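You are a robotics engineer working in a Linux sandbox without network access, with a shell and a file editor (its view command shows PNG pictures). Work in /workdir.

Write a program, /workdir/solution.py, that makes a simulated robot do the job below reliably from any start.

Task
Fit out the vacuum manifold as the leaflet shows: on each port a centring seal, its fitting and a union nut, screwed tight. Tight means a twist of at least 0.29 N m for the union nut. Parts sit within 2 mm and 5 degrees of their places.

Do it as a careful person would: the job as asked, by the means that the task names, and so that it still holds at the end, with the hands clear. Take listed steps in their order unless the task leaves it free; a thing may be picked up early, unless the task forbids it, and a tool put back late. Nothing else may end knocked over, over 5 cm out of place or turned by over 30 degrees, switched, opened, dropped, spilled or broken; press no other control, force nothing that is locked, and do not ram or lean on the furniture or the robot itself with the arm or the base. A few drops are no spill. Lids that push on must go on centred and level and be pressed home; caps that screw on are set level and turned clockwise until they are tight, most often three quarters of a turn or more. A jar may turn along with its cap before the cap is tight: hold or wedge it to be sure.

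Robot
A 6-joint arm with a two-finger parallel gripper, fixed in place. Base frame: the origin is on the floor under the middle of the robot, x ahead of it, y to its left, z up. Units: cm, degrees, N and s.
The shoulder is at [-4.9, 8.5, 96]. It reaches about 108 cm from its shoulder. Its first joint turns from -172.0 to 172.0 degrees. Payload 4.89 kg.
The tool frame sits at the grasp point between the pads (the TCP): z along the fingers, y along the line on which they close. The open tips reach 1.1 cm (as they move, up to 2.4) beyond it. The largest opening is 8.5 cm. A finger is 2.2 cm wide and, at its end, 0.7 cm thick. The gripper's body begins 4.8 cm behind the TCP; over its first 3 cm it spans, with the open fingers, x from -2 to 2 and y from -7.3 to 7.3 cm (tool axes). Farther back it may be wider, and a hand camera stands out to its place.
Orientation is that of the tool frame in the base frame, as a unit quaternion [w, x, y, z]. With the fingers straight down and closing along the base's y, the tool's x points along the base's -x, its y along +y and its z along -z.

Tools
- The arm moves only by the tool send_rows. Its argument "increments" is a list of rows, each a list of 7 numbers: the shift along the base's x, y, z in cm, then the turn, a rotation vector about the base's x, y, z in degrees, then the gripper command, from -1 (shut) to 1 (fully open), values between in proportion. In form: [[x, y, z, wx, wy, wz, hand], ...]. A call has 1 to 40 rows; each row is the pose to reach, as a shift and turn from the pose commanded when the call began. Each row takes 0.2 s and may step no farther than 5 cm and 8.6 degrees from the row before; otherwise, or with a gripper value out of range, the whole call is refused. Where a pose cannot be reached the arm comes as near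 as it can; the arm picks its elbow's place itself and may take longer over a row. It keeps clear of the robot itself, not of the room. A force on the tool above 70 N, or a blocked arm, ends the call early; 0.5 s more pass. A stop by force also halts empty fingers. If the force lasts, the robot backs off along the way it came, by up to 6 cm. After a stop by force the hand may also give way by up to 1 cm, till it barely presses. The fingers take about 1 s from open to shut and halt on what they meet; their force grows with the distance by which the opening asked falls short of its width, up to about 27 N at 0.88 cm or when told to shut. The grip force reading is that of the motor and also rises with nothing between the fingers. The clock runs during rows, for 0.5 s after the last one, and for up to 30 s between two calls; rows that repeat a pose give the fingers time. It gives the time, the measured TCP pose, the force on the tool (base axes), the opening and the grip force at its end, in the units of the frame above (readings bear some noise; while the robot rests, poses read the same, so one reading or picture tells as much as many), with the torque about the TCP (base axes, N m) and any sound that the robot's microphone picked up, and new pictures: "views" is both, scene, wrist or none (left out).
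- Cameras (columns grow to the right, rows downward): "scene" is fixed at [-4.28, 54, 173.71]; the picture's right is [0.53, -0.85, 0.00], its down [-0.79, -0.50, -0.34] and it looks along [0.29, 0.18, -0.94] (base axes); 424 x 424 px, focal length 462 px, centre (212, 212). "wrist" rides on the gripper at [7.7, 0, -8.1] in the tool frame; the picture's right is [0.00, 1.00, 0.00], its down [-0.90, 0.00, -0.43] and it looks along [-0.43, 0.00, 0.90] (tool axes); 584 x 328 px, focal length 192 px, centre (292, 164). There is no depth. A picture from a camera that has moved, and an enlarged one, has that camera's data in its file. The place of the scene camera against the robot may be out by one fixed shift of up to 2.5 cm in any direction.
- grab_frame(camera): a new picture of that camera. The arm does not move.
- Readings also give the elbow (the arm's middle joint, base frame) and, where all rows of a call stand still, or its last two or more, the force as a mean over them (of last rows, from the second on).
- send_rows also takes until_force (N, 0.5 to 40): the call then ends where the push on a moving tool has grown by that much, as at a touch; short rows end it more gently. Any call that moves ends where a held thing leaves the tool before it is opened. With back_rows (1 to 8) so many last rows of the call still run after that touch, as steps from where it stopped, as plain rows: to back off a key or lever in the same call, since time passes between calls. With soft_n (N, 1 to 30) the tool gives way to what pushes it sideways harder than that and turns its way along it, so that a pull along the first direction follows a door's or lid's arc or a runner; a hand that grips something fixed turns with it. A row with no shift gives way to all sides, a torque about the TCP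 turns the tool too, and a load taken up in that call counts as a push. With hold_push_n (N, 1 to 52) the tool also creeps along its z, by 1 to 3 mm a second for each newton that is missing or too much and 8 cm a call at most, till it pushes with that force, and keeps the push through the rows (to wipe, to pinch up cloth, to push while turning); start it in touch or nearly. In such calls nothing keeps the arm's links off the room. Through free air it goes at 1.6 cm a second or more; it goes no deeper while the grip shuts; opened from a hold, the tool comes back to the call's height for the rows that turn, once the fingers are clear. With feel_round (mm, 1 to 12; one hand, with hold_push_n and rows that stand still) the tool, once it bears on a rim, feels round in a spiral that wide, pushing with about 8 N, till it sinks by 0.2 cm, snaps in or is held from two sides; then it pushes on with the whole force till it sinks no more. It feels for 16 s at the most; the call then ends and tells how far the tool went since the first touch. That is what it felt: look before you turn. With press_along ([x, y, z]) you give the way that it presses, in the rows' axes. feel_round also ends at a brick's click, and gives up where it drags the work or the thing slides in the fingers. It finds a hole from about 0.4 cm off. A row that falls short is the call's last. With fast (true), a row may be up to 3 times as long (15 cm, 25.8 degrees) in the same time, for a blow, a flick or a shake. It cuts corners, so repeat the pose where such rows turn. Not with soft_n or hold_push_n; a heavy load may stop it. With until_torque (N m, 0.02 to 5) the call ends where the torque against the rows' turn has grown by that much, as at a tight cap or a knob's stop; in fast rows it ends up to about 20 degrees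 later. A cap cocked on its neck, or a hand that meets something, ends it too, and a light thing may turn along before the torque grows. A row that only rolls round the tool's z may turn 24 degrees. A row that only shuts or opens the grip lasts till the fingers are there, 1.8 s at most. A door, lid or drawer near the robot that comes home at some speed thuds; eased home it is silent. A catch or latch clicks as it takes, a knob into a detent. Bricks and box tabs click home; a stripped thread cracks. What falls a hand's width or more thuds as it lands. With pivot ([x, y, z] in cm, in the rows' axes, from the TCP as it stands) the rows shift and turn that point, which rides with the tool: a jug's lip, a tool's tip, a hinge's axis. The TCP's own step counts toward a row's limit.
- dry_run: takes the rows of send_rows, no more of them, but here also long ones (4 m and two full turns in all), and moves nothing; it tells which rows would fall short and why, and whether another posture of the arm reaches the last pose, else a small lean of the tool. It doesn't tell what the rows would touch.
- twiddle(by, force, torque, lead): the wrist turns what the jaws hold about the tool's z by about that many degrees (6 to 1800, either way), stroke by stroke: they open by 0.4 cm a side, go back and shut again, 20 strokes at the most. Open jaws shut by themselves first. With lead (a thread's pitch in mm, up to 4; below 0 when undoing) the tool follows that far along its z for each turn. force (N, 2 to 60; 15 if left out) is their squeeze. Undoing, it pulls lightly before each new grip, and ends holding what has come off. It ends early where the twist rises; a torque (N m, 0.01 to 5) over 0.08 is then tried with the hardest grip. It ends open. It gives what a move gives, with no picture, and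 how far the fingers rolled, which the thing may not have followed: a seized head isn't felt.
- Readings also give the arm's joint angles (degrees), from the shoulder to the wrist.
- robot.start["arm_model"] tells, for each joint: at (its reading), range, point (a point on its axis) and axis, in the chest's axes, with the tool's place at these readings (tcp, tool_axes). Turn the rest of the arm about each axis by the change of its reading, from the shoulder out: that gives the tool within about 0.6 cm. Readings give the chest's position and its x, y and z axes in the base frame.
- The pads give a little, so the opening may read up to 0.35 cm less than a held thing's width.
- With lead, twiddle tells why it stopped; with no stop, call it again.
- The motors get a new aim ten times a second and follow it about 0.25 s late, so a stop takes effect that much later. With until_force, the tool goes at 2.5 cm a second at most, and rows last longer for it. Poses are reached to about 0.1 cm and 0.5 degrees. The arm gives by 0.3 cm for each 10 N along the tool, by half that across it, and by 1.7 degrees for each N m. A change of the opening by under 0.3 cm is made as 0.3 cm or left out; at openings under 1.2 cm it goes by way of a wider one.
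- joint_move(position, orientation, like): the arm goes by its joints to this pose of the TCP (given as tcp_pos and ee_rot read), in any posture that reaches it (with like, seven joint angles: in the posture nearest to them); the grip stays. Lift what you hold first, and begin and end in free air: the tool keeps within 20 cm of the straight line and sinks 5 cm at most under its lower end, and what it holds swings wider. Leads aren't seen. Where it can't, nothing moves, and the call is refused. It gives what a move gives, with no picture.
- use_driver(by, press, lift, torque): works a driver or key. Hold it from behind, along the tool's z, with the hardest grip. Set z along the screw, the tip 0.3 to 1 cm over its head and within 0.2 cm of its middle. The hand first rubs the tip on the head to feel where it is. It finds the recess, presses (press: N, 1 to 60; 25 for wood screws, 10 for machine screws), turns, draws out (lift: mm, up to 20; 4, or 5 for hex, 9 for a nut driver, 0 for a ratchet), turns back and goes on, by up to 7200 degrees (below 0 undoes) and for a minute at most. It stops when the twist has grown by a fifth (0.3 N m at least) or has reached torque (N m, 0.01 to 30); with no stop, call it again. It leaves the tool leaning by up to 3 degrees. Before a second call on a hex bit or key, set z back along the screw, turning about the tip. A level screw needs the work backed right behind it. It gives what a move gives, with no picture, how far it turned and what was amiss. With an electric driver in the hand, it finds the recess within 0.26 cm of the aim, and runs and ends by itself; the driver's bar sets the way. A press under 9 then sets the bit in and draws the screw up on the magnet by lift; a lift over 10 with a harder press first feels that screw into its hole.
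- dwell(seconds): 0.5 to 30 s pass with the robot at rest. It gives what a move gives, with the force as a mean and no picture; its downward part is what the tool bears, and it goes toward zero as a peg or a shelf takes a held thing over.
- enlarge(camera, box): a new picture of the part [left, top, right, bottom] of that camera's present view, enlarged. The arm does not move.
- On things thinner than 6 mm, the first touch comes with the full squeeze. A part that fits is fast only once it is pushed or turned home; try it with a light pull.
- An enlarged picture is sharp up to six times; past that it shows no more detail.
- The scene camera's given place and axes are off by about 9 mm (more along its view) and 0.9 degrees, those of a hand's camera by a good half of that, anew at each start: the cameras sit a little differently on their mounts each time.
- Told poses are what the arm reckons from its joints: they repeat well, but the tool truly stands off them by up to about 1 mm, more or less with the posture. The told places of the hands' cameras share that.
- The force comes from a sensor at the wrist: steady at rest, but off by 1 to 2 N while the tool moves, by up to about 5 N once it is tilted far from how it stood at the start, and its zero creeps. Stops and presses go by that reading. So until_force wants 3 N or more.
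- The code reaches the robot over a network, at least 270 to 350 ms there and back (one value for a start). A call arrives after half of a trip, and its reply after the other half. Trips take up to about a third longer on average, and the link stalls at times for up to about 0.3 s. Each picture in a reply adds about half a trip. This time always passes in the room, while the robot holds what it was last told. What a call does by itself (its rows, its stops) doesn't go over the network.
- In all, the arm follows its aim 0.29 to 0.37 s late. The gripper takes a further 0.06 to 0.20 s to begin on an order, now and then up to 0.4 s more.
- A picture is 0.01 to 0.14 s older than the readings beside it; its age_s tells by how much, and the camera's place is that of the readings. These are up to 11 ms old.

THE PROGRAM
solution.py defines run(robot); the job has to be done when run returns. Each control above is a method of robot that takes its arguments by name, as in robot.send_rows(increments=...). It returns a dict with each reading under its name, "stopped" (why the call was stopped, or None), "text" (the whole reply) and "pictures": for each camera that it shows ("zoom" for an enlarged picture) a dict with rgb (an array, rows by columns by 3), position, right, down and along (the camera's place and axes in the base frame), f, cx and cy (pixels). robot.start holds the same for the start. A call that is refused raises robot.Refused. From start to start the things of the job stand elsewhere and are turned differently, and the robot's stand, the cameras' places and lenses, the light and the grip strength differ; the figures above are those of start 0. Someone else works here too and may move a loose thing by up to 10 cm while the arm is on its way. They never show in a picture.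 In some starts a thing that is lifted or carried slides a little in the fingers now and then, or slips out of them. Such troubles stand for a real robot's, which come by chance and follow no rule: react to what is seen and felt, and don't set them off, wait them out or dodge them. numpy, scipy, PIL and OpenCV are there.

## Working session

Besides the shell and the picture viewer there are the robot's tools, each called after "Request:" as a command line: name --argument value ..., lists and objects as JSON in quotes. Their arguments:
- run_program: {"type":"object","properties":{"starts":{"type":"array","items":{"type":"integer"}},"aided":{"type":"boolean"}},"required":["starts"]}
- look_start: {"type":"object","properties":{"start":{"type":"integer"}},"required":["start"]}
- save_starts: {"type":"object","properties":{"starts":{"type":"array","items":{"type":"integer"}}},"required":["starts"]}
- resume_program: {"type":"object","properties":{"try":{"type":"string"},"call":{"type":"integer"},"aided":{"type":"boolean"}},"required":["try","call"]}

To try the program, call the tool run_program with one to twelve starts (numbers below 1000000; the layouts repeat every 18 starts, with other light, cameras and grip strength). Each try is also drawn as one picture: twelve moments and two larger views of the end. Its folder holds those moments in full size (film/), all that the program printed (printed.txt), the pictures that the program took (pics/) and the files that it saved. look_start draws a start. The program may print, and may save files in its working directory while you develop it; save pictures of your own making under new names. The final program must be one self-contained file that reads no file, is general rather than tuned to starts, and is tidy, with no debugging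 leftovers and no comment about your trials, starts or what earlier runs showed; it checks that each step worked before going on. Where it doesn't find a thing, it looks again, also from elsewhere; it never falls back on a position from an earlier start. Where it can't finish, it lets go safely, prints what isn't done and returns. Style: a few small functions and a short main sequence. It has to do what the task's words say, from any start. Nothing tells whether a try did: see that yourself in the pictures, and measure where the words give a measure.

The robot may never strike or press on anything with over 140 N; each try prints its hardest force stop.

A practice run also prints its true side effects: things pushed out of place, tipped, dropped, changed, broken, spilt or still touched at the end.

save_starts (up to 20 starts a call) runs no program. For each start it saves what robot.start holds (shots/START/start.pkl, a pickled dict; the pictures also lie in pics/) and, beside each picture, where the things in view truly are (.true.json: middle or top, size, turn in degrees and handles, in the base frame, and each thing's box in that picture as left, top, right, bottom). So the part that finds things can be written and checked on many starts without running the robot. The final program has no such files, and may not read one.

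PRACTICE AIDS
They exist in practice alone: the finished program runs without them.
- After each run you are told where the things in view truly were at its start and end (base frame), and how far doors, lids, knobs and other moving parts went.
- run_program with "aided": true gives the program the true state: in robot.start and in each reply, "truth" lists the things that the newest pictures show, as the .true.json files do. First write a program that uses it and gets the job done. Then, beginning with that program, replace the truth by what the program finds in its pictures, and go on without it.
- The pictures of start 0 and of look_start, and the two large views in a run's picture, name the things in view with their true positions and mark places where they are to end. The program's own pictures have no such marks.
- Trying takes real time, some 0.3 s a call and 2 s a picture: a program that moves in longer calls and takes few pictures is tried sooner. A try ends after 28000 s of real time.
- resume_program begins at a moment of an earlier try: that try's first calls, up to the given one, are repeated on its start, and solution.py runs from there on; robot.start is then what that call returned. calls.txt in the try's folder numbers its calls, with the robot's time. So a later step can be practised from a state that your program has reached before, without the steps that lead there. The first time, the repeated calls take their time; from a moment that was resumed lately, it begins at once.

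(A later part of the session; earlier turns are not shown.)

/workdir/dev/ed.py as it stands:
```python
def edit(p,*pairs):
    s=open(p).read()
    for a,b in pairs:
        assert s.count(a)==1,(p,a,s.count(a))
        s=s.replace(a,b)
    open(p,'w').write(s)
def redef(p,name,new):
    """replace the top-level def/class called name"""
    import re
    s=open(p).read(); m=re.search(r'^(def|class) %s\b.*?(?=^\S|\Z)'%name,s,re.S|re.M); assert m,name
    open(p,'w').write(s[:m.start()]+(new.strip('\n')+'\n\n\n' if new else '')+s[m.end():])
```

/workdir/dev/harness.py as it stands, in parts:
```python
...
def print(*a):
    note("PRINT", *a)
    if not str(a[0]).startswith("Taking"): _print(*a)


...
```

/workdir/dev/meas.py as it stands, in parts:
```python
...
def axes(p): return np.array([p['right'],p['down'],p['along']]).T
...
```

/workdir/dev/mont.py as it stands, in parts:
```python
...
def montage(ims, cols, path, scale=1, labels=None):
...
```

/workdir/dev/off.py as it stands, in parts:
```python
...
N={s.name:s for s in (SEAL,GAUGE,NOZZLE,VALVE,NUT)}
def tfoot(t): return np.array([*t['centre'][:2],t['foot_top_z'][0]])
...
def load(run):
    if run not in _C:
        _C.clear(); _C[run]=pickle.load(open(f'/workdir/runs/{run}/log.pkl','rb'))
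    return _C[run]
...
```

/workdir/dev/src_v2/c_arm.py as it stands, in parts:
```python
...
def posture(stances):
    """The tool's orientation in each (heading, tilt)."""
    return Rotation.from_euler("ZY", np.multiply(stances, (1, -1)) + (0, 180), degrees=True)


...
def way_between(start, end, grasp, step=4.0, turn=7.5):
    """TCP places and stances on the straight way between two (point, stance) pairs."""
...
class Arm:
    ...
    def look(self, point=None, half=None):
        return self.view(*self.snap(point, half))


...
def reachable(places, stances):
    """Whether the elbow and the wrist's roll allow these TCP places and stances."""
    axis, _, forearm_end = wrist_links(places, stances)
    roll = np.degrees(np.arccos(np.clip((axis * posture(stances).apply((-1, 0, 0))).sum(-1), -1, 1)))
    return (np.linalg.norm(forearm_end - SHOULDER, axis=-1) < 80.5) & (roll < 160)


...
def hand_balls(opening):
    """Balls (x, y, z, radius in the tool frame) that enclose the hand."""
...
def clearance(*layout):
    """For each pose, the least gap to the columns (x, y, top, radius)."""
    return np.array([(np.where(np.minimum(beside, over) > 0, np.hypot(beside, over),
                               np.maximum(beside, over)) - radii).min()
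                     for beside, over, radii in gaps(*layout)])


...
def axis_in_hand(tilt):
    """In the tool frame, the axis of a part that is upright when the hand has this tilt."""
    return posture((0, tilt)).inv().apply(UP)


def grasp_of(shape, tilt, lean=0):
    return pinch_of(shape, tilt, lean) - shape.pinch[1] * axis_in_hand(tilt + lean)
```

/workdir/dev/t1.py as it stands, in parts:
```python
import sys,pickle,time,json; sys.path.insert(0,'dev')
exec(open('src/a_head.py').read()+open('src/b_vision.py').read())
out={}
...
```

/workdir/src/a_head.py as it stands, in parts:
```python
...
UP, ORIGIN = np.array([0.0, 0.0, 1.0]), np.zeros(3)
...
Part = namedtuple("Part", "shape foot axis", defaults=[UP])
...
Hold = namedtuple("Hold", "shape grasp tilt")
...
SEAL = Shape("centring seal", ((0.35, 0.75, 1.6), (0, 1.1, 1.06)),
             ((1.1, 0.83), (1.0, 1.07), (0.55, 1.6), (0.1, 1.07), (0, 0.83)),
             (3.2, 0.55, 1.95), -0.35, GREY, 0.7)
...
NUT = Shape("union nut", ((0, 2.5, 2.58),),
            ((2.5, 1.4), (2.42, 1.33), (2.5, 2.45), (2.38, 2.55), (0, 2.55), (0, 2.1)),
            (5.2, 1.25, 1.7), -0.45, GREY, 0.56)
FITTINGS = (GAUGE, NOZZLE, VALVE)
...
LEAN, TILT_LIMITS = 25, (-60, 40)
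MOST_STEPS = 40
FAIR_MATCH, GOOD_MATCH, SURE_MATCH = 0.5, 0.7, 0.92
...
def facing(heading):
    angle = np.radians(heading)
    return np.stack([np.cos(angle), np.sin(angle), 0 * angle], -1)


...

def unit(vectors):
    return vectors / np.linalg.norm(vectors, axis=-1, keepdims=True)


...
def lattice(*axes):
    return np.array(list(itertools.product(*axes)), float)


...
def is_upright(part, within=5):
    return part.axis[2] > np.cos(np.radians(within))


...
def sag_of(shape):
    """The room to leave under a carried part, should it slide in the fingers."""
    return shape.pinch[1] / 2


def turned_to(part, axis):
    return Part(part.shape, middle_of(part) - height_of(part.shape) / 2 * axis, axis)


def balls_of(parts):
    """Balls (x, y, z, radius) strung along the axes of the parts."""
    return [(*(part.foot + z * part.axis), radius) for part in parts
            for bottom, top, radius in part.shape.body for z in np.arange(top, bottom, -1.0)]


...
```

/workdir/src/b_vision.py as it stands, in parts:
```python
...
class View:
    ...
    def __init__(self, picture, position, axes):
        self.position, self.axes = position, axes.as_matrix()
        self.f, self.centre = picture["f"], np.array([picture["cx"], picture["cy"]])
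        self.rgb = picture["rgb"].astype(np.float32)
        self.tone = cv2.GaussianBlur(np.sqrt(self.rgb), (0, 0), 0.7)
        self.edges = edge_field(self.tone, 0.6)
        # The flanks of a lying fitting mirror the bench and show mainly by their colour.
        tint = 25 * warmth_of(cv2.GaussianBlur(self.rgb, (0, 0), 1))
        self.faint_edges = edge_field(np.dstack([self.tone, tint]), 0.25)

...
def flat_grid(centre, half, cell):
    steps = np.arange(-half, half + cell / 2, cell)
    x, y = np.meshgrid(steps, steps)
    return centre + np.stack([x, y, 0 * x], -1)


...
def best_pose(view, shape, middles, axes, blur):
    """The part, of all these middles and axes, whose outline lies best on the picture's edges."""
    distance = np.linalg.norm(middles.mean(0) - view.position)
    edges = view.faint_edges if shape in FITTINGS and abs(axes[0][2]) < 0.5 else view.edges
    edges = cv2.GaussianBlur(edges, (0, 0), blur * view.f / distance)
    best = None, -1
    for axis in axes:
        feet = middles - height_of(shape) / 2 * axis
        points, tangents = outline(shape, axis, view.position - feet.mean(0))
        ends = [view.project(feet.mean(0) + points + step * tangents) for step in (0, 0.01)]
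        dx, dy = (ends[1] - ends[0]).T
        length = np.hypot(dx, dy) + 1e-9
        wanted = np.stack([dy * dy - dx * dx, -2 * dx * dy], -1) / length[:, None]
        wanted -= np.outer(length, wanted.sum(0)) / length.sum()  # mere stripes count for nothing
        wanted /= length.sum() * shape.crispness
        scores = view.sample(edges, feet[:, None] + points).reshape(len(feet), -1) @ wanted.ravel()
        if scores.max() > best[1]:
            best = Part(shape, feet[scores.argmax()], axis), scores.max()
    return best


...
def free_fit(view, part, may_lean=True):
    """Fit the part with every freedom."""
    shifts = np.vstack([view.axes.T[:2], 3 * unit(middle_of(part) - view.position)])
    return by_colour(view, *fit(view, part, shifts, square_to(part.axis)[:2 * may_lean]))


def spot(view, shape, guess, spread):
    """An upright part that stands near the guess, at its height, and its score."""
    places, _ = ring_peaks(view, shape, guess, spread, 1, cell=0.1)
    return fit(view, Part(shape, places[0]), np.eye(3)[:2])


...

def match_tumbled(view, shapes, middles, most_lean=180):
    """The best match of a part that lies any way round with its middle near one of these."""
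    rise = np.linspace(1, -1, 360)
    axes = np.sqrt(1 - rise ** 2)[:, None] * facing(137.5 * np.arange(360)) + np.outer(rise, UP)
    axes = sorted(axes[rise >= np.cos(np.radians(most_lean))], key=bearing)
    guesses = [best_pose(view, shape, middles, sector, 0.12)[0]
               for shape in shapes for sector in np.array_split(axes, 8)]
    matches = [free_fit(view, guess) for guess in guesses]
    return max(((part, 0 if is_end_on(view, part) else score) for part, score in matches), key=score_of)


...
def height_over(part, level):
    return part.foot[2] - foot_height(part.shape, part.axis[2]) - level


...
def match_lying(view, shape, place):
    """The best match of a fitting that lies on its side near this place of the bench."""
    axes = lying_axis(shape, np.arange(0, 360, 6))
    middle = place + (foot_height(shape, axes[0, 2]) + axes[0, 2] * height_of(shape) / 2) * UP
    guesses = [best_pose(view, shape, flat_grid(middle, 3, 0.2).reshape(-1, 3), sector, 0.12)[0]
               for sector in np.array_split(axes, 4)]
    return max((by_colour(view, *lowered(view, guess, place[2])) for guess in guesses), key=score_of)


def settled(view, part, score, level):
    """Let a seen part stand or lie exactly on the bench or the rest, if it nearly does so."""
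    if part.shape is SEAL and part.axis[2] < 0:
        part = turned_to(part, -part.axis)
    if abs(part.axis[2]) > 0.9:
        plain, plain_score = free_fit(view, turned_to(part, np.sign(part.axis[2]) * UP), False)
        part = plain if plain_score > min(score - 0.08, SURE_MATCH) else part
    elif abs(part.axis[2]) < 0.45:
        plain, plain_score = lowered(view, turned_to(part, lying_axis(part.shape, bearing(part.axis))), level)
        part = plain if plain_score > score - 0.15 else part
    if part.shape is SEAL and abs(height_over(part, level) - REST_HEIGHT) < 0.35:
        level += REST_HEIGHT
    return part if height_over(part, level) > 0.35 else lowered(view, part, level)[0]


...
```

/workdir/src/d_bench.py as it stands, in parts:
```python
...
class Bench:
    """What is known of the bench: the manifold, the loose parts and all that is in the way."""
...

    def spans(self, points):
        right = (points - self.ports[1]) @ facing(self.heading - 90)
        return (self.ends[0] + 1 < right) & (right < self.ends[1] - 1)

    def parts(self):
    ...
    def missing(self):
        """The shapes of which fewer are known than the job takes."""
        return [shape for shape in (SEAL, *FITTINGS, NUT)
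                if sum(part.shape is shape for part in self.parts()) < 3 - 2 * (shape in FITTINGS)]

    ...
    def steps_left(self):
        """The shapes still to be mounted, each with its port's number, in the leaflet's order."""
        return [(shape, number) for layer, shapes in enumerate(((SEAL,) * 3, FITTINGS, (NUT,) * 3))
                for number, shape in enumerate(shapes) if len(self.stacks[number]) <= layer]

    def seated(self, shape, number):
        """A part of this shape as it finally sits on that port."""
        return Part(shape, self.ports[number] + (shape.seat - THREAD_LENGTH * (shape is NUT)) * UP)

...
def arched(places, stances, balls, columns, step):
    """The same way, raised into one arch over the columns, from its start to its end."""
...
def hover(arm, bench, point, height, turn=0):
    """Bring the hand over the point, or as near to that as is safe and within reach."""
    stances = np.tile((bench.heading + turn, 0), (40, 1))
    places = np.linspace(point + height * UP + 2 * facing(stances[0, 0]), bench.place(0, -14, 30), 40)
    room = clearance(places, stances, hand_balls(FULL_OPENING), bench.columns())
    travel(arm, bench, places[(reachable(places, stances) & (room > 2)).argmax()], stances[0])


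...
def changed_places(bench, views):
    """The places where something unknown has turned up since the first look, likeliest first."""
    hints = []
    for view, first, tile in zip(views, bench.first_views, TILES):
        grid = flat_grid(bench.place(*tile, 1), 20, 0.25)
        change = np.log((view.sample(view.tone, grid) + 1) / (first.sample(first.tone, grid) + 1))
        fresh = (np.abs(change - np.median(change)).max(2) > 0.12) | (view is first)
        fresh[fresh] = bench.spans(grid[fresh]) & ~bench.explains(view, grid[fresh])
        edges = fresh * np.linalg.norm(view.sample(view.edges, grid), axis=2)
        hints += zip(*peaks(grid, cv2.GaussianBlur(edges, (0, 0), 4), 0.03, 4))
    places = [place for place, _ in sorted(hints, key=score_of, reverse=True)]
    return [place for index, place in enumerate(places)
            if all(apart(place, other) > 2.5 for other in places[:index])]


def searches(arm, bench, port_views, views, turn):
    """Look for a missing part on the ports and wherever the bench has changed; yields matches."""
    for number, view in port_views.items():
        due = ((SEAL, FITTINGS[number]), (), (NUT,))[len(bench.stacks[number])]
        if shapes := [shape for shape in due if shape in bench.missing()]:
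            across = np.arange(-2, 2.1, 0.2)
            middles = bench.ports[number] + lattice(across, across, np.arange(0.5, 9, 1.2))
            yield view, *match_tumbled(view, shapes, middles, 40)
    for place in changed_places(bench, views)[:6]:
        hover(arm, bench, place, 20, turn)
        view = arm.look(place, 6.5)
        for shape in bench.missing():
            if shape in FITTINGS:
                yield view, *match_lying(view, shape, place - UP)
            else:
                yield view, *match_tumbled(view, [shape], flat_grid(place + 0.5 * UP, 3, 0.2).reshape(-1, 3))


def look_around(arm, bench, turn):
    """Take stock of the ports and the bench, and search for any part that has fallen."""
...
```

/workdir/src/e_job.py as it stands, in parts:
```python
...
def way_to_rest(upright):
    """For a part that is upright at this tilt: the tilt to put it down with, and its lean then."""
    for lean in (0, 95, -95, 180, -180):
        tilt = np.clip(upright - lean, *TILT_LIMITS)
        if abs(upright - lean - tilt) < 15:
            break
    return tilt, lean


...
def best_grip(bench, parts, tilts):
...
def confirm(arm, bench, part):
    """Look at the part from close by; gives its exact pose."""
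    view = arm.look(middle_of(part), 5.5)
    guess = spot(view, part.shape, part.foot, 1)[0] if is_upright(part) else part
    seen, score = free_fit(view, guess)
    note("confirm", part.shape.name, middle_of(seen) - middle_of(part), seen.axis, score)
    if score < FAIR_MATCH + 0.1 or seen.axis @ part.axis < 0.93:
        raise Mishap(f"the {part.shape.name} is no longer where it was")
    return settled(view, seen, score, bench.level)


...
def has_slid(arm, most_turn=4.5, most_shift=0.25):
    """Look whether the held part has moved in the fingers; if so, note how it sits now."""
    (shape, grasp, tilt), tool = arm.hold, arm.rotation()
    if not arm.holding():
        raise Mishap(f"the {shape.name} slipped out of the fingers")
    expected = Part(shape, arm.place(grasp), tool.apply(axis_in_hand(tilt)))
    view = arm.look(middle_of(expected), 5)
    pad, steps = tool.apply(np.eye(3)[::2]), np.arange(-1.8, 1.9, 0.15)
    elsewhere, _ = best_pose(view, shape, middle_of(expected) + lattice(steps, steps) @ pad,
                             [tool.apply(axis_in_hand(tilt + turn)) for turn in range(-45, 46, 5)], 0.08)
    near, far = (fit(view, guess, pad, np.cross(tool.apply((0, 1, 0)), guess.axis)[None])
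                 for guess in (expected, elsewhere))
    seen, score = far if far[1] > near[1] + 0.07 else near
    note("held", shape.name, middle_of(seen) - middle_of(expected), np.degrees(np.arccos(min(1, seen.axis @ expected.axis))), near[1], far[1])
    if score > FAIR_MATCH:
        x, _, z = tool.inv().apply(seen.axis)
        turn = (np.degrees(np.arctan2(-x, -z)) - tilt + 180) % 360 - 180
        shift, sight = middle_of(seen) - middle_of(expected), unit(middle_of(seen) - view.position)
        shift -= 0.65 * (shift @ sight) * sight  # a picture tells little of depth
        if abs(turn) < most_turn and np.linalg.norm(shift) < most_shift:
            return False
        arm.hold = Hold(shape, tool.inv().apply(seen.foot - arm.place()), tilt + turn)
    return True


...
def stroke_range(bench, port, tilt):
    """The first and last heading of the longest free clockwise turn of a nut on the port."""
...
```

```bash
cd /workdir && python - <<'EOF'
exec(open('/workdir/dev/ed.py').read())
edit('src/a_head.py',('MOST_STEPS = 40','MOST_STEPS = 70'),
('''def unit(vectors):''','''def wrapped(angle):
    return (angle + 180) % 360 - 180


def unit(vectors):'''))
edit('src/b_vision.py',
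('if shape in FITTINGS and abs(axes[0][2]) < 0.5','if shape is not SEAL and abs(axes[0][2]) < 0.5'),
('The flanks of a lying fitting','The flanks of a lying part'),
('The best match of a fitting that lies on its side','The best match of a part that lies on its side'),
('def match_tumbled(view, shapes, middles, most_lean=180):','def match_leaning(view, shape, middles, most_lean):'),
('"""The best match of a part that lies any way round with its middle near one of these."""','"""The best match of a part that leans any way, with its middle near one of these."""'),
('''    guesses = [best_pose(view, shape, middles, sector, 0.12)[0]
               for shape in shapes for sector in np.array_split(axes, 8)]
    matches = [free_fit(view, guess) for guess in guesses]
''','''    matches = [free_fit(view, best_pose(view, shape, middles, sector, 0.12)[0])
               for sector in np.array_split(axes, 6)]
'''),
('min(score - 0.08, SURE_MATCH)','min(score - 0.08 - 0.08 * (part.axis[2] < 0), SURE_MATCH)'),
('height_over(part, level) > 0.35 else','height_over(part, level) > (0.35 if part.shape is SEAL else 0.55) else'),
)
edit('src/d_bench.py',
('''    def spans(self, points):
        right = (points - self.ports[1]) @ facing(self.heading - 90)
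        return (self.ends[0] + 1 < right) & (right < self.ends[1] - 1)
''','''    def right_of(self, points):
        return (points - self.ports[1]) @ facing(self.heading - 90)

    def spans(self, points):
        return (self.ends[0] + 1 < self.right_of(points)) & (self.right_of(points) < self.ends[1] - 1)
'''))
redef('src/d_bench.py','travel','''
def routes(bench, start, end):
    """Ways between two (point, stance) pairs: straight, by an open place, or round the manifold."""
    hub = bench.place(0, -14, 10)
    yield start, end
    yield start, (hub, start[1]), (hub, end[1]), end
    for back in (-9, 9):
        first, last = ((bench.place(np.clip(bench.right_of(point), -20, 20), back), stance)
                       for point, stance in (start, end))
        yield start, last, end
        yield start, first, last, end


def travel(arm, bench, point, stance, grasp=ORIGIN):
    """Cross the bench to the point: low with a part in the hand, else well above it all."""
    balls, columns = hand_balls(arm.opening()), bench.columns(walls=False)
    step, floor = (2.0, 0.2) if arm.hold else (3.0, 8.0)
    if arm.hold:
        held = Part(arm.hold.shape, arm.hold.grasp, axis_in_hand(arm.hold.tilt))
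        balls = np.vstack([balls, balls_of([held])])
        columns[:, 2] += sag_of(held.shape)
    columns = np.vstack([columns, (*point[:2], bench.level + floor, 500)])
    options = []
    for route in routes(bench, (arm.place(grasp), arm.stance()), (point, stance)):
        legs = [way_between(*leg, grasp, step) for leg in zip(route, route[1:])]
        way = arched(*map(np.vstack, zip(*legs)), balls, columns, step)
        room = np.minimum(clearance(*way, balls, bench.columns()), 0.3) - 5 * ~reachable(*way)
        climb = np.maximum(way[0][:, 2] - way[0][0, 2], 0)
        options.append((way, np.sum(room - 0.31 - (climb / 100) ** 2)))
        if not arm.hold and room.min() > 0:
            break
    arm.follow(*max(options, key=score_of)[0])
''')
redef('src/d_bench.py','searches','''
def searches(arm, bench, port_views, views, turn):
    """Look for a missing part on the ports and wherever the bench has changed; yields matches."""
    across = np.arange(-2, 2.1, 0.2)
    for number, view in port_views.items():
        middles = bench.ports[number] + lattice(across, across, np.arange(0.5, 9, 1.2))
        for shape in ((SEAL, FITTINGS[number]), (), (NUT,))[len(bench.stacks[number])]:
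            if shape in bench.missing():
                yield view, *match_leaning(view, shape, middles, 40)
    for place in changed_places(bench, views)[:6]:
        hover(arm, bench, place, 20, turn)
        view = arm.look(place + UP, 6.5)
        middles = flat_grid(place + 1.5 * UP, 3, 0.2).reshape(-1, 3)
        for shape in bench.missing():
            if shape is not SEAL:
                yield view, *match_lying(view, shape, place)
            if shape not in FITTINGS:
                yield view, *match_leaning(view, shape, middles, 90 if shape is SEAL else 45)
''')
edit('src/d_bench.py',('places = [place for place, _ in sorted(hints','places = [place - UP for place, _ in sorted(hints'))
edit('src/e_job.py',
('''        tilt = np.clip(upright - lean, *TILT_LIMITS)
        if abs(upright - lean - tilt) < 15:''','''        tilt = np.clip(wrapped(upright - lean), *TILT_LIMITS)
        if abs(wrapped(upright - lean) - tilt) < 15:'''),
('for lean in (0, 95, -95, 180, -180):','for lean in (0, 95, -95, 180):'),
('turn = (np.degrees(np.arctan2(-x, -z)) - tilt + 180) % 360 - 180','turn = wrapped(np.degrees(np.arctan2(-x, -z)) - tilt)'),
('''    guess = spot(view, part.shape, part.foot, 1)[0] if is_upright(part) else part
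    seen, score = free_fit(view, guess)
''','''    guesses = [spot(view, part.shape, part.foot, 1)[0] if is_upright(part) else part]
    if part.shape is NUT and abs(part.axis[2]) < 0.5:
        guesses.append(turned_to(part, -part.axis))
    seen, score = max((free_fit(view, guess) for guess in guesses), key=score_of)
'''),
('seen.axis @ part.axis < 0.93','abs(seen.axis @ part.axis) < 0.93'))
EOF
sed -i '/^MOST_STEPS = 28/d' dev/drop.py; echo "MOST_STEPS = 45" >> dev/drop.py
cat > dev/plan.py <<'EOF'
# offline look at carry routes
exec(open('/workdir/dev/off.py').read())
class A:
    def __init__(s,part,stance): s.hold=Hold(part.shape,grasp_of(part.shape,stance[1]),stance[1]); s.p=part; s.s=stance
    def opening(s): return s.hold.shape.pinch[0]
    def place(s,g): return s.p.foot
    def stance(s): return s.s
    def follow(s,p,st): s.way=p+posture(st).apply(s.hold.grasp)
ims=[]
for run in sys.argv[1:]:
    d=load(run); b=Bench(d['extra']['ports']); b.leaflet=[tuple(x) for x in d['extra']['leaflet']]; b.walls=d['extra']['walls']
    T={}
    for l in d['log'][:35]:
        for t in l['truth']: T[(t['name'],*np.round(t['centre']))]=t
    b.loose=[Part(N[t['name']],tfoot(t)) for t in T.values() if t['name'] in N][:9]
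    S=[p.foot for p in b.loose if p.shape is SEAL]; S.sort(key=b.right_of); b.rest=[(*(S[0]+(S[2]-S[0])*u),1.0) for u in np.linspace(-.25,1.25,30)]
    im=np.full((350,500,3),255,np.uint8); px=lambda p:(int(250+5*b.right_of(p)),int(190-5*(p-b.ports[1])@facing(b.heading)))
    for c in b.columns(walls=False): cv2.circle(im,px(c[:3]),int(5*c[3]),(200,200,200),-1)
    t0=time.time()
    while b.steps_left():
        shape,n=b.steps_left()[0]; tilts=(0,) if shape is SEAL else (LEAN,) if (shape,n)==(NUT,0) else (0,LEAN)
        part,st=best_grip(b,[p for p in b.loose if p.shape is shape],tilts); b.loose=[p for p in b.loose if p is not part]; a=A(part,st)
        h=stroke_range(b,b.ports[n],st[1])[0] if shape is NUT else b.heading
        top=max((z for _,_,z,_ in balls_of(b.stacks[n])),default=b.ports[n][2])
        travel(a,b,np.r_[b.ports[n][:2],top+1.2+sag_of(shape)],(h,st[1]),a.hold.grasp); b.stacks[n].append(b.seated(shape,n))
        for p,q in zip(a.way,a.way[1:]):
            z=np.clip((p[2]-b.level)/15,0,1); cv2.line(im,px(p),px(q),(int(255*z),int(180*(1-z)),0),2)
        print(shape.name[-5:],len(a.way),(a.way[::3,2]-b.level).round().astype(int),end='; ')
    print(time.time()-t0); ims.append(im)
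montage(ims,3,'/tmp/v/a.png',1)
EOF
python dev/plan.py 021_start55 021_start52 021_start49
```

```text
 seal 18 [ 1  3  3  9 11 11];  seal 18 [ 1  3  3  7 11 11];  seal 17 [ 1  6  7  9 11 11];  head 22 [ 0  5  9 12 12 13 14 13]; ozzle 18 [ 0  2  5 11 14 14]; valve 28 [ 0  2  3  5  5  6 12 14 14 13]; n nut 38 [ 0  3  4  6  6  6  6  6 11 17 20 20 20]; n nut 21 [ 0  3  4  8 14 18 18]; n nut 20 [ 0  4  8 14 18 18 18]; 3.3669016361236572
 seal 15 [ 1  7 11 11 11];  seal 16 [ 1  6  9 11 11 10];  seal 25 [ 1  3  3  3  3  5 11 11 10];  head 17 [ 0  4  6 12 14 14]; ozzle 32 [ 0  2  2  5  5  6  6  7 13 14 14]; valve 39 [ 0  2  2  2  2  2  2  2  2  3  8 14 14]; n nut 25 [ 0  3  3  3  7 13 19 20 18]; n nut 26 [ 0  3  3  8 14 18 18 18 18]; n nut 19 [ 0  3  6 12 18 18 17]; 3.322089195251465
 seal 21 [ 1  4  4  4  6 11 11];  seal 16 [ 1  3  5 11 11 10];  seal 18 [ 1  3  3  9 11 11];  head 20 [ 0  2  2  6 11 14 14]; ozzle 20 [ 0  2  3  7 11 14 14]; valve 45 [ 0  2  2  2  2  2  2  2  2  2  2  5 11 14 14]; n nut 28 [ 0  3  3  4  9 12 18 18 20 18]; n nut 24 [ 0  5  8 14 18 18 18 18]; n nut 26 [ 0  6  6  6  8 14 18 18 18]; 3.4894356727600098
```

View /tmp/v/a.png

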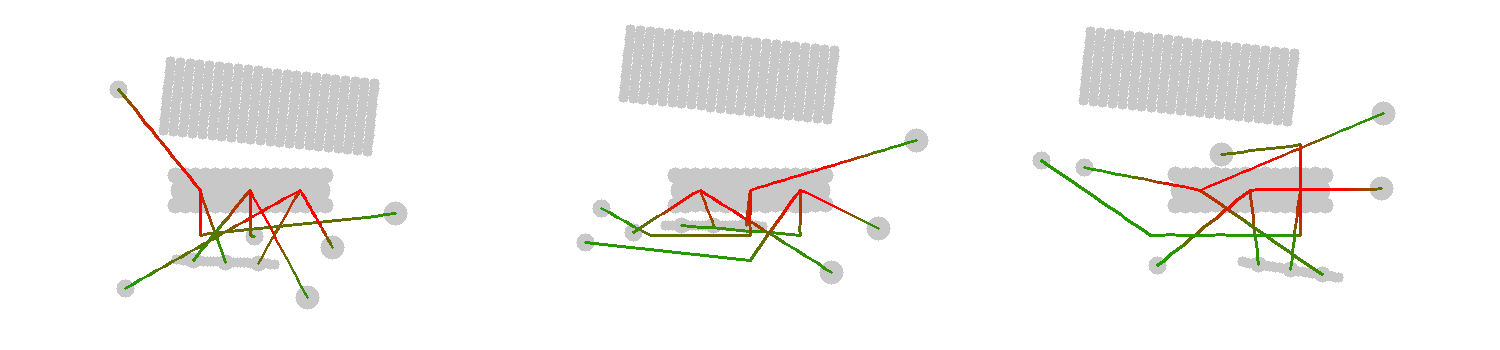

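```bash
cd /workdir && ls && cat dev/build.sh && wc -l src/*.py && cat src/a_head.py
```

```text
dev
pics
runs
shots
solution.py
src
start0
#!/bin/bash
# usage: build.sh [extra dev files]
cd /workdir; cat src/*.py "$@" > solution.py; python -c "import ast;ast.parse(open('solution.py').read())" && wc -l solution.py
  147 src/a_head.py
  232 src/b_vision.py
  175 src/c_arm.py
  322 src/d_bench.py
  300 src/e_job.py
 1176 total
"""Fit out the vacuum manifold: three seals, three fittings, three union nuts.

All parts are round, so the hand camera finds them by their edges. Lengths are
in cm and angles in degrees. The hand's stance is a heading (where its camera
faces) and a tilt (how far its fingers lean that way). A grasp is the place of
the held part's foot in the tool frame.
"""
import itertools
from collections import namedtuple

import cv2
import numpy as np
from scipy.optimize import least_squares
from scipy.spatial.transform import Rotation

UP, ORIGIN = np.array([0.0, 0.0, 1.0]), np.zeros(3)

# body: (bottom, top, radius) cylinders; rings: (height, radius) edges;
# pinch: (width, height, tool z) of the place where the pads close;
# seat: the foot's height over the port's face once the part is set on;
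# warmth: the range of its colour; crispness: how strongly its edges show.
Shape = namedtuple("Shape", "name body rings pinch seat warmth crispness")
Part = namedtuple("Part", "shape foot axis", defaults=[UP])
# tilt: that of the hand when the held part is upright.
Hold = namedtuple("Hold", "shape grasp tilt")

FLANGE = ((0, 0.4, 1.8), (0.4, 0.85, 1.25))
FLANGE_RINGS = ((0, 1.8), (0, 0.9), (0.4, 1.8), (0.85, 1.23))
BLUE, GREY, RED = (-1, -0.2), (-0.25, 0.45), (0.35, 1)
PORT = Shape("port", ((-1.8, 0, 2.0),), ((0, 1.2), (-0.15, 1.1), (0, 1.9)),
             (4.0, 0, 0), 0, GREY, 0.7)
SEAL = Shape("centring seal", ((0.35, 0.75, 1.6), (0, 1.1, 1.06)),
             ((1.1, 0.83), (1.0, 1.07), (0.55, 1.6), (0.1, 1.07), (0, 0.83)),
             (3.2, 0.55, 1.95), -0.35, GREY, 0.7)
GAUGE = Shape("blue gauge head", FLANGE + ((0.85, 2.2, 0.9), (2.2, 6.5, 1.22), (6.5, 7.4, 0.6)),
              FLANGE_RINGS + ((2.25, 1.22), (4.4, 1.24), (4.8, 1.24), (6.38, 1.21), (7.32, 0.6)),
              (2.4, 4.8, 0), 0.4, BLUE, 0.53)
NOZZLE = Shape("hose nozzle", FLANGE + ((0.85, 5.35, 0.85), (5.35, 5.4, 0.93)),
               FLANGE_RINGS + ((5.4, 0.53), (5.4, 0.95)), (1.85, 4.5, 0), 0.4, GREY, 0.55)
VALVE = Shape("red vent valve", FLANGE + ((0.85, 3.35, 1.03), (3.9, 5.6, 1.17)),
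              FLANGE_RINGS + ((3.35, 1.03), (3.9, 1.17), (5.54, 1.17), (5.6, 0.25)),
              (2.2, 4.5, 0), 0.4, RED, 0.48)
NUT = Shape("union nut", ((0, 2.5, 2.58),),
            ((2.5, 1.4), (2.42, 1.33), (2.5, 2.45), (2.38, 2.55), (0, 2.55), (0, 2.1)),
            (5.2, 1.25, 1.7), -0.45, GREY, 0.56)
FITTINGS = (GAUGE, NOZZLE, VALVE)

BENCH_GUESS, SHOULDER = 74.0, np.array([6.0, 0.0, 96.0])
PORT_HEIGHT, PORT_SPACING, REST_HEIGHT = 8.8, 10.0, 1.2
FURNITURE_GAP = 8.0
TILES = ((0, -16), (-28, -16), (-28, 8), (0, 8), (28, 8), (28, -16))
PITCH, THREAD_LENGTH = 0.3, 0.75
TWIST_NEEDED, TWIST_AIMED = 0.33, 0.45
FULL_OPENING, FINGER_GAP = 8.52, 1.5
LEAN, TILT_LIMITS = 25, (-60, 40)
MOST_STEPS = 70
FAIR_MATCH, GOOD_MATCH, SURE_MATCH = 0.5, 0.7, 0.92


class Mishap(Exception):
    """A step went wrong, but may be tried again."""


class Failure(Exception):
    """The job cannot be carried on."""


def facing(heading):
    angle = np.radians(heading)
    return np.stack([np.cos(angle), np.sin(angle), 0 * angle], -1)


def bearing(vector):
    return np.degrees(np.arctan2(vector[..., 1], vector[..., 0]))


def wrapped(angle):
    return (angle + 180) % 360 - 180


def unit(vectors):
    return vectors / np.linalg.norm(vectors, axis=-1, keepdims=True)


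def apart(first, second):
    """The distance of two places as seen from above."""
    return np.linalg.norm((first - second)[..., :2], axis=-1)


def lattice(*axes):
    return np.array(list(itertools.product(*axes)), float)


def square_to(axis):
    """Two directions at right angles to the axis and to each other."""
    return np.linalg.svd(axis[None])[2][1:]


def lean_of(axis, heading):
    """How far an axis leans from the upright towards the heading."""
    return np.degrees(np.arctan2(facing(heading) @ axis, axis[2]))


def is_upright(part, within=5):
    return part.axis[2] > np.cos(np.radians(within))


def height_of(shape):
    return max(top for _, top, _ in shape.body)


def middle_of(part):
    return part.foot + height_of(part.shape) / 2 * part.axis


def pinch_point(part):
    return part.foot + part.shape.pinch[1] * part.axis


def sag_of(shape):
    """The room to leave under a carried part, should it slide in the fingers."""
    return shape.pinch[1] / 2


def turned_to(part, axis):
    return Part(part.shape, middle_of(part) - height_of(part.shape) / 2 * axis, axis)


def balls_of(parts):
    """Balls (x, y, z, radius) strung along the axes of the parts."""
    return [(*(part.foot + z * part.axis), radius) for part in parts
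            for bottom, top, radius in part.shape.body for z in np.arange(top, bottom, -1.0)]


def foot_height(shape, rise):
    """The foot's height over the part's lowest point, given the upward share of its axis."""
    spread = np.sqrt(max(1 - rise ** 2, 0))
    return max(radius * spread - end * rise for *ends, radius in shape.body for end in ends)


def lying_axis(shape, heading):
    """The axis of a part that lies on its side on a flat top."""
    rise = min(np.arange(-0.25, 0.005, 0.01),
               key=lambda rise: foot_height(shape, rise) + rise * height_of(shape) / 2)
    return np.sqrt(1 - rise ** 2) * facing(heading) + rise * UP
```

```bash
cd /workdir && cat src/b_vision.py
```

```text
# ---------------------------------------------------------------- seeing

def edge_field(tone, floor):
    """Each pixel's edge direction, doubled, as a vector of length 0 (no edge) to 1 (sharp)."""
    gx, gy = (cv2.Sobel(tone, cv2.CV_32F, *way) / 8 for way in ((1, 0), (0, 1)))
    strength = np.sqrt((gx * gx + gy * gy).sum(2, keepdims=True)) + 1e-6
    doubled = np.dstack([(gx * gx - gy * gy).sum(2), (2 * gx * gy).sum(2)])
    return doubled / (strength * (strength + floor))


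def warmth_of(rgb):
    """From -1 for blue to 1 for red or brown."""
    return (rgb[..., 0] - rgb[..., 2]) / (rgb[..., 0] + rgb[..., 2] + 8)


class View:
    """A picture with the place and axes of its camera."""

    def __init__(self, picture, position, axes):
        self.position, self.axes = position, axes.as_matrix()
        self.f, self.centre = picture["f"], np.array([picture["cx"], picture["cy"]])
        self.rgb = picture["rgb"].astype(np.float32)
        self.tone = cv2.GaussianBlur(np.sqrt(self.rgb), (0, 0), 0.7)
        self.edges = edge_field(self.tone, 0.6)
        # The flanks of a lying part mirror the bench and show mainly by their colour.
        tint = 25 * warmth_of(cv2.GaussianBlur(self.rgb, (0, 0), 1))
        self.faint_edges = edge_field(np.dstack([self.tone, tint]), 0.25)

    def project(self, points):
        local = (points - self.position) @ self.axes
        return self.centre + self.f * local[..., :2] / np.maximum(local[..., 2:], 0.1)

    def sample(self, image, points):
        pixels = (np.atleast_2d(self.project(points)) - 0.5).astype(np.float32)
        pixels = pixels if pixels.ndim == 3 else pixels[None]
        return cv2.remap(image, pixels, None, cv2.INTER_LINEAR)

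    def warmth(self, points):
        return warmth_of(self.sample(self.rgb, points))

    def screened(self, points, balls):
        """Whether the points lie in one line of sight with any ball (x, y, z, radius)."""
        sight, offsets = unit(points - self.position), balls[:, :3] - self.position
        return ((offsets ** 2).sum(1) - (sight @ offsets.T) ** 2 < balls[:, 3] ** 2).any(-1)


def flat_grid(centre, half, cell):
    steps = np.arange(-half, half + cell / 2, cell)
    x, y = np.meshgrid(steps, steps)
    return centre + np.stack([x, y, 0 * x], -1)


def peaks(grid, score, least, count):
    """The places and scores of the highest hills of a score over a level grid."""
    width = int(2 / (grid[0, 1, 0] - grid[0, 0, 0]))
    top = (score == cv2.dilate(score, np.ones((width, width)))) & (score > least)
    best = np.argsort(-score[top])[:count]
    return grid[top][best], score[top][best]


def ring_peaks(view, shape, centre, half, count, least=-0.5, cell=0.15):
    """The likeliest places (with scores) of an upright part within a level square."""
    grid, score = flat_grid(centre, half + 3, cell), 0
    rings = [(z, radius) for z, radius in shape.rings if z > 0.3 or shape is PORT]
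    for z, radius in rings:
        edges = edge_field(view.sample(view.tone, grid + z * UP), 2 * cell)
        x, y, _ = np.moveaxis(flat_grid(0, cell * int(radius / cell + 3), cell), -1, 0)
        ring = np.exp(-0.5 * ((np.hypot(x, y) - radius) / (0.5 * cell)) ** 2)
        ring, angle = ring / ring.sum() / len(rings), 2 * np.arctan2(y, x)
        score += cv2.filter2D(edges[..., 0], -1, ring * np.cos(angle))
        score += cv2.filter2D(edges[..., 1], -1, ring * np.sin(angle))
    score[np.abs(grid - centre).max(-1) > half] = -1
    return peaks(grid, score, least, count)


def outline(shape, axis, to_camera):
    """Points and tangents of those rings and flanks of a part that it does not hide itself."""
    side = unit(np.cross(axis, to_camera) + 1e-9)
    frame = np.array([np.cross(side, axis), side, axis])
    eye, out = frame @ to_camera, facing(np.arange(0, 360, 10))
    points = [radius * out + z * UP for z, radius in shape.rings]
    tangents = [np.cross(UP, out)] * len(points)
    for (bottom, top, radius), sign in itertools.product(shape.body, (1, -1)):
        if eye[0] > radius:
            flank = radius * facing(sign * np.degrees(np.arccos(radius / eye[0])))
            points.append(flank + np.outer(np.arange(bottom + 0.1, top, 0.25), UP))
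            tangents.append(np.tile(UP, (len(points[-1]), 1)))
    points, tangents = np.vstack(points), np.vstack(tangents)
    way = points[:, None] + np.arange(0.25, 7, 0.2)[:, None] * unit(eye - points)[:, None]
    off_axis, hidden = np.hypot(way[..., 0], way[..., 1]), False
    for bottom, top, radius in shape.body:
        inside = np.abs(way[..., 2] - (bottom + top) / 2) < (top - bottom) / 2 - 0.03
        hidden |= (inside & (off_axis < radius - 0.06)).any(1)
    return points[~hidden] @ frame, tangents[~hidden] @ frame


def best_pose(view, shape, middles, axes, blur):
    """The part, of all these middles and axes, whose outline lies best on the picture's edges."""
    distance = np.linalg.norm(middles.mean(0) - view.position)
    edges = view.faint_edges if shape is not SEAL and abs(axes[0][2]) < 0.5 else view.edges
    edges = cv2.GaussianBlur(edges, (0, 0), blur * view.f / distance)
    best = None, -1
    for axis in axes:
        feet = middles - height_of(shape) / 2 * axis
        points, tangents = outline(shape, axis, view.position - feet.mean(0))
        ends = [view.project(feet.mean(0) + points + step * tangents) for step in (0, 0.01)]
        dx, dy = (ends[1] - ends[0]).T
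        length = np.hypot(dx, dy) + 1e-9
        wanted = np.stack([dy * dy - dx * dx, -2 * dx * dy], -1) / length[:, None]
        wanted -= np.outer(length, wanted.sum(0)) / length.sum()  # mere stripes count for nothing
        wanted /= length.sum() * shape.crispness
        scores = view.sample(edges, feet[:, None] + points).reshape(len(feet), -1) @ wanted.ravel()
        if scores.max() > best[1]:
            best = Part(shape, feet[scores.argmax()], axis), scores.max()
    return best


def fit(view, part, shifts, turns=np.zeros((0, 3))):
    """Shift and lean the part in the given directions till it fits best; gives it and its score."""
    offsets = lattice(*[range(-2, 3)] * len(shifts)) @ shifts
    leans = lattice(*[(-1, 0, 1)] * len(turns)) @ turns
    for step in 0.1 * 0.7 ** np.arange(8):
        part, score = best_pose(view, part.shape, middle_of(part) + step * offsets,
                                unit(part.axis + step * leans), 0.6 * step)
    return part, score


def by_colour(view, part, score):
    """Halve the score of a match that has the wrong colour."""
    skin = 0.4 * part.shape.pinch[0] * facing(np.arange(0, 360, 30))[:, :2] @ square_to(part.axis)
    skin += np.outer(np.tile((0.9, 1, 1.1), 4), part.shape.pinch[1] * part.axis)
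    coldest, warmest = part.shape.warmth
    return part, score if coldest < np.median(view.warmth(part.foot + skin)) < warmest else score / 2


def free_fit(view, part, may_lean=True):
    """Fit the part with every freedom."""
    shifts = np.vstack([view.axes.T[:2], 3 * unit(middle_of(part) - view.position)])
    return by_colour(view, *fit(view, part, shifts, square_to(part.axis)[:2 * may_lean]))


def spot(view, shape, guess, spread):
    """An upright part that stands near the guess, at its height, and its score."""
    places, _ = ring_peaks(view, shape, guess, spread, 1, cell=0.1)
    return fit(view, Part(shape, places[0]), np.eye(3)[:2])


def score_of(match):
    return match[1]


def match_standing(view, shapes, place):
    """The best match of a part that stands on the bench or the seal rest near the place."""
    guesses = [spot(view, shape, place + REST_HEIGHT / 2 * (shape is SEAL) * UP, 2.5)[0]
               for shape in shapes]
    guesses += [turned_to(part, -UP) for part in guesses if part.shape is NUT]
    return max((free_fit(view, guess) for guess in guesses), key=score_of)


def match_leaning(view, shape, middles, most_lean):
    """The best match of a part that leans any way, with its middle near one of these."""
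    rise = np.linspace(1, -1, 360)
    axes = np.sqrt(1 - rise ** 2)[:, None] * facing(137.5 * np.arange(360)) + np.outer(rise, UP)
    axes = sorted(axes[rise >= np.cos(np.radians(most_lean))], key=bearing)
    matches = [free_fit(view, best_pose(view, shape, middles, sector, 0.12)[0])
               for sector in np.array_split(axes, 6)]
    return max(((part, 0 if is_end_on(view, part) else score) for part, score in matches), key=score_of)


def is_end_on(view, part):
    """Whether a fitting points at the camera, so that any ring would pass for it."""
    return part.shape in FITTINGS and abs(part.axis @ unit(part.foot - view.position)) > 0.95


def height_over(part, level):
    return part.foot[2] - foot_height(part.shape, part.axis[2]) - level


def lowered(view, part, level):
    """The part moved along the line of sight till it rests at this level, and its score."""
    sight, yaw = middle_of(part) - view.position, np.cross(UP, part.axis)[None]
    part = part._replace(foot=part.foot - sight * height_over(part, level) / sight[2])
    return fit(view, part, np.eye(3)[:2], yaw[:int(abs(part.axis[2]) < 0.5)])


def match_lying(view, shape, place):
    """The best match of a part that lies on its side near this place of the bench."""
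    axes = lying_axis(shape, np.arange(0, 360, 6))
    middle = place + (foot_height(shape, axes[0, 2]) + axes[0, 2] * height_of(shape) / 2) * UP
    guesses = [best_pose(view, shape, flat_grid(middle, 3, 0.2).reshape(-1, 3), sector, 0.12)[0]
               for sector in np.array_split(axes, 4)]
    return max((by_colour(view, *lowered(view, guess, place[2])) for guess in guesses), key=score_of)


def settled(view, part, score, level):
    """Let a seen part stand or lie exactly on the bench or the rest, if it nearly does so."""
    if part.shape is SEAL and part.axis[2] < 0:
        part = turned_to(part, -part.axis)
    if abs(part.axis[2]) > 0.9:
        plain, plain_score = free_fit(view, turned_to(part, np.sign(part.axis[2]) * UP), False)
        part = plain if plain_score > min(score - 0.08 - 0.08 * (part.axis[2] < 0), SURE_MATCH) else part
    elif abs(part.axis[2]) < 0.45:
        plain, plain_score = lowered(view, turned_to(part, lying_axis(part.shape, bearing(part.axis))), level)
        part = plain if plain_score > score - 0.15 else part
    if part.shape is SEAL and abs(height_over(part, level) - REST_HEIGHT) < 0.35:
        level += REST_HEIGHT
    return part if height_over(part, level) > (0.35 if part.shape is SEAL else 0.55) else lowered(view, part, level)[0]


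def is_seated(view, part):
    seen, score = free_fit(view, part)
    return (score > FAIR_MATCH and is_upright(seen) and apart(seen.foot, part.foot) < 0.3
            and abs(seen.foot[2] - part.foot[2]) < 0.45)


def spot_ports(view, centre):
    """The three ports, from the blue label to the red one, or None."""
    places, scores = ring_peaks(view, PORT, centre, 45, 20)
    patch = flat_grid(0, 0.5, 0.25).reshape(-1, 3) - (PORT_HEIGHT - 0.5) * UP
    best, ports = 0.2, None
    for trio in map(list, itertools.permutations(range(len(places)), 3)):
        first, middle, last = places[trio]
        if (scores[trio].min() > best and abs(apart(first, last) - 2 * PORT_SPACING) < 2
                and apart(first + last, 2 * middle) < 0.8):
            along = unit(last - first)
            strip = middle + 3.4 * np.cross(along, UP) + np.outer((-10, 10, -14, 0, 14), along)
            blue, red, *plate = view.warmth(strip[:, None] + patch).mean(1)
            if blue < np.median(plate) - 0.08 and red > max(plate) + 0.04:
                best, ports = scores[trio].min(), places[trio]
    return ports
```

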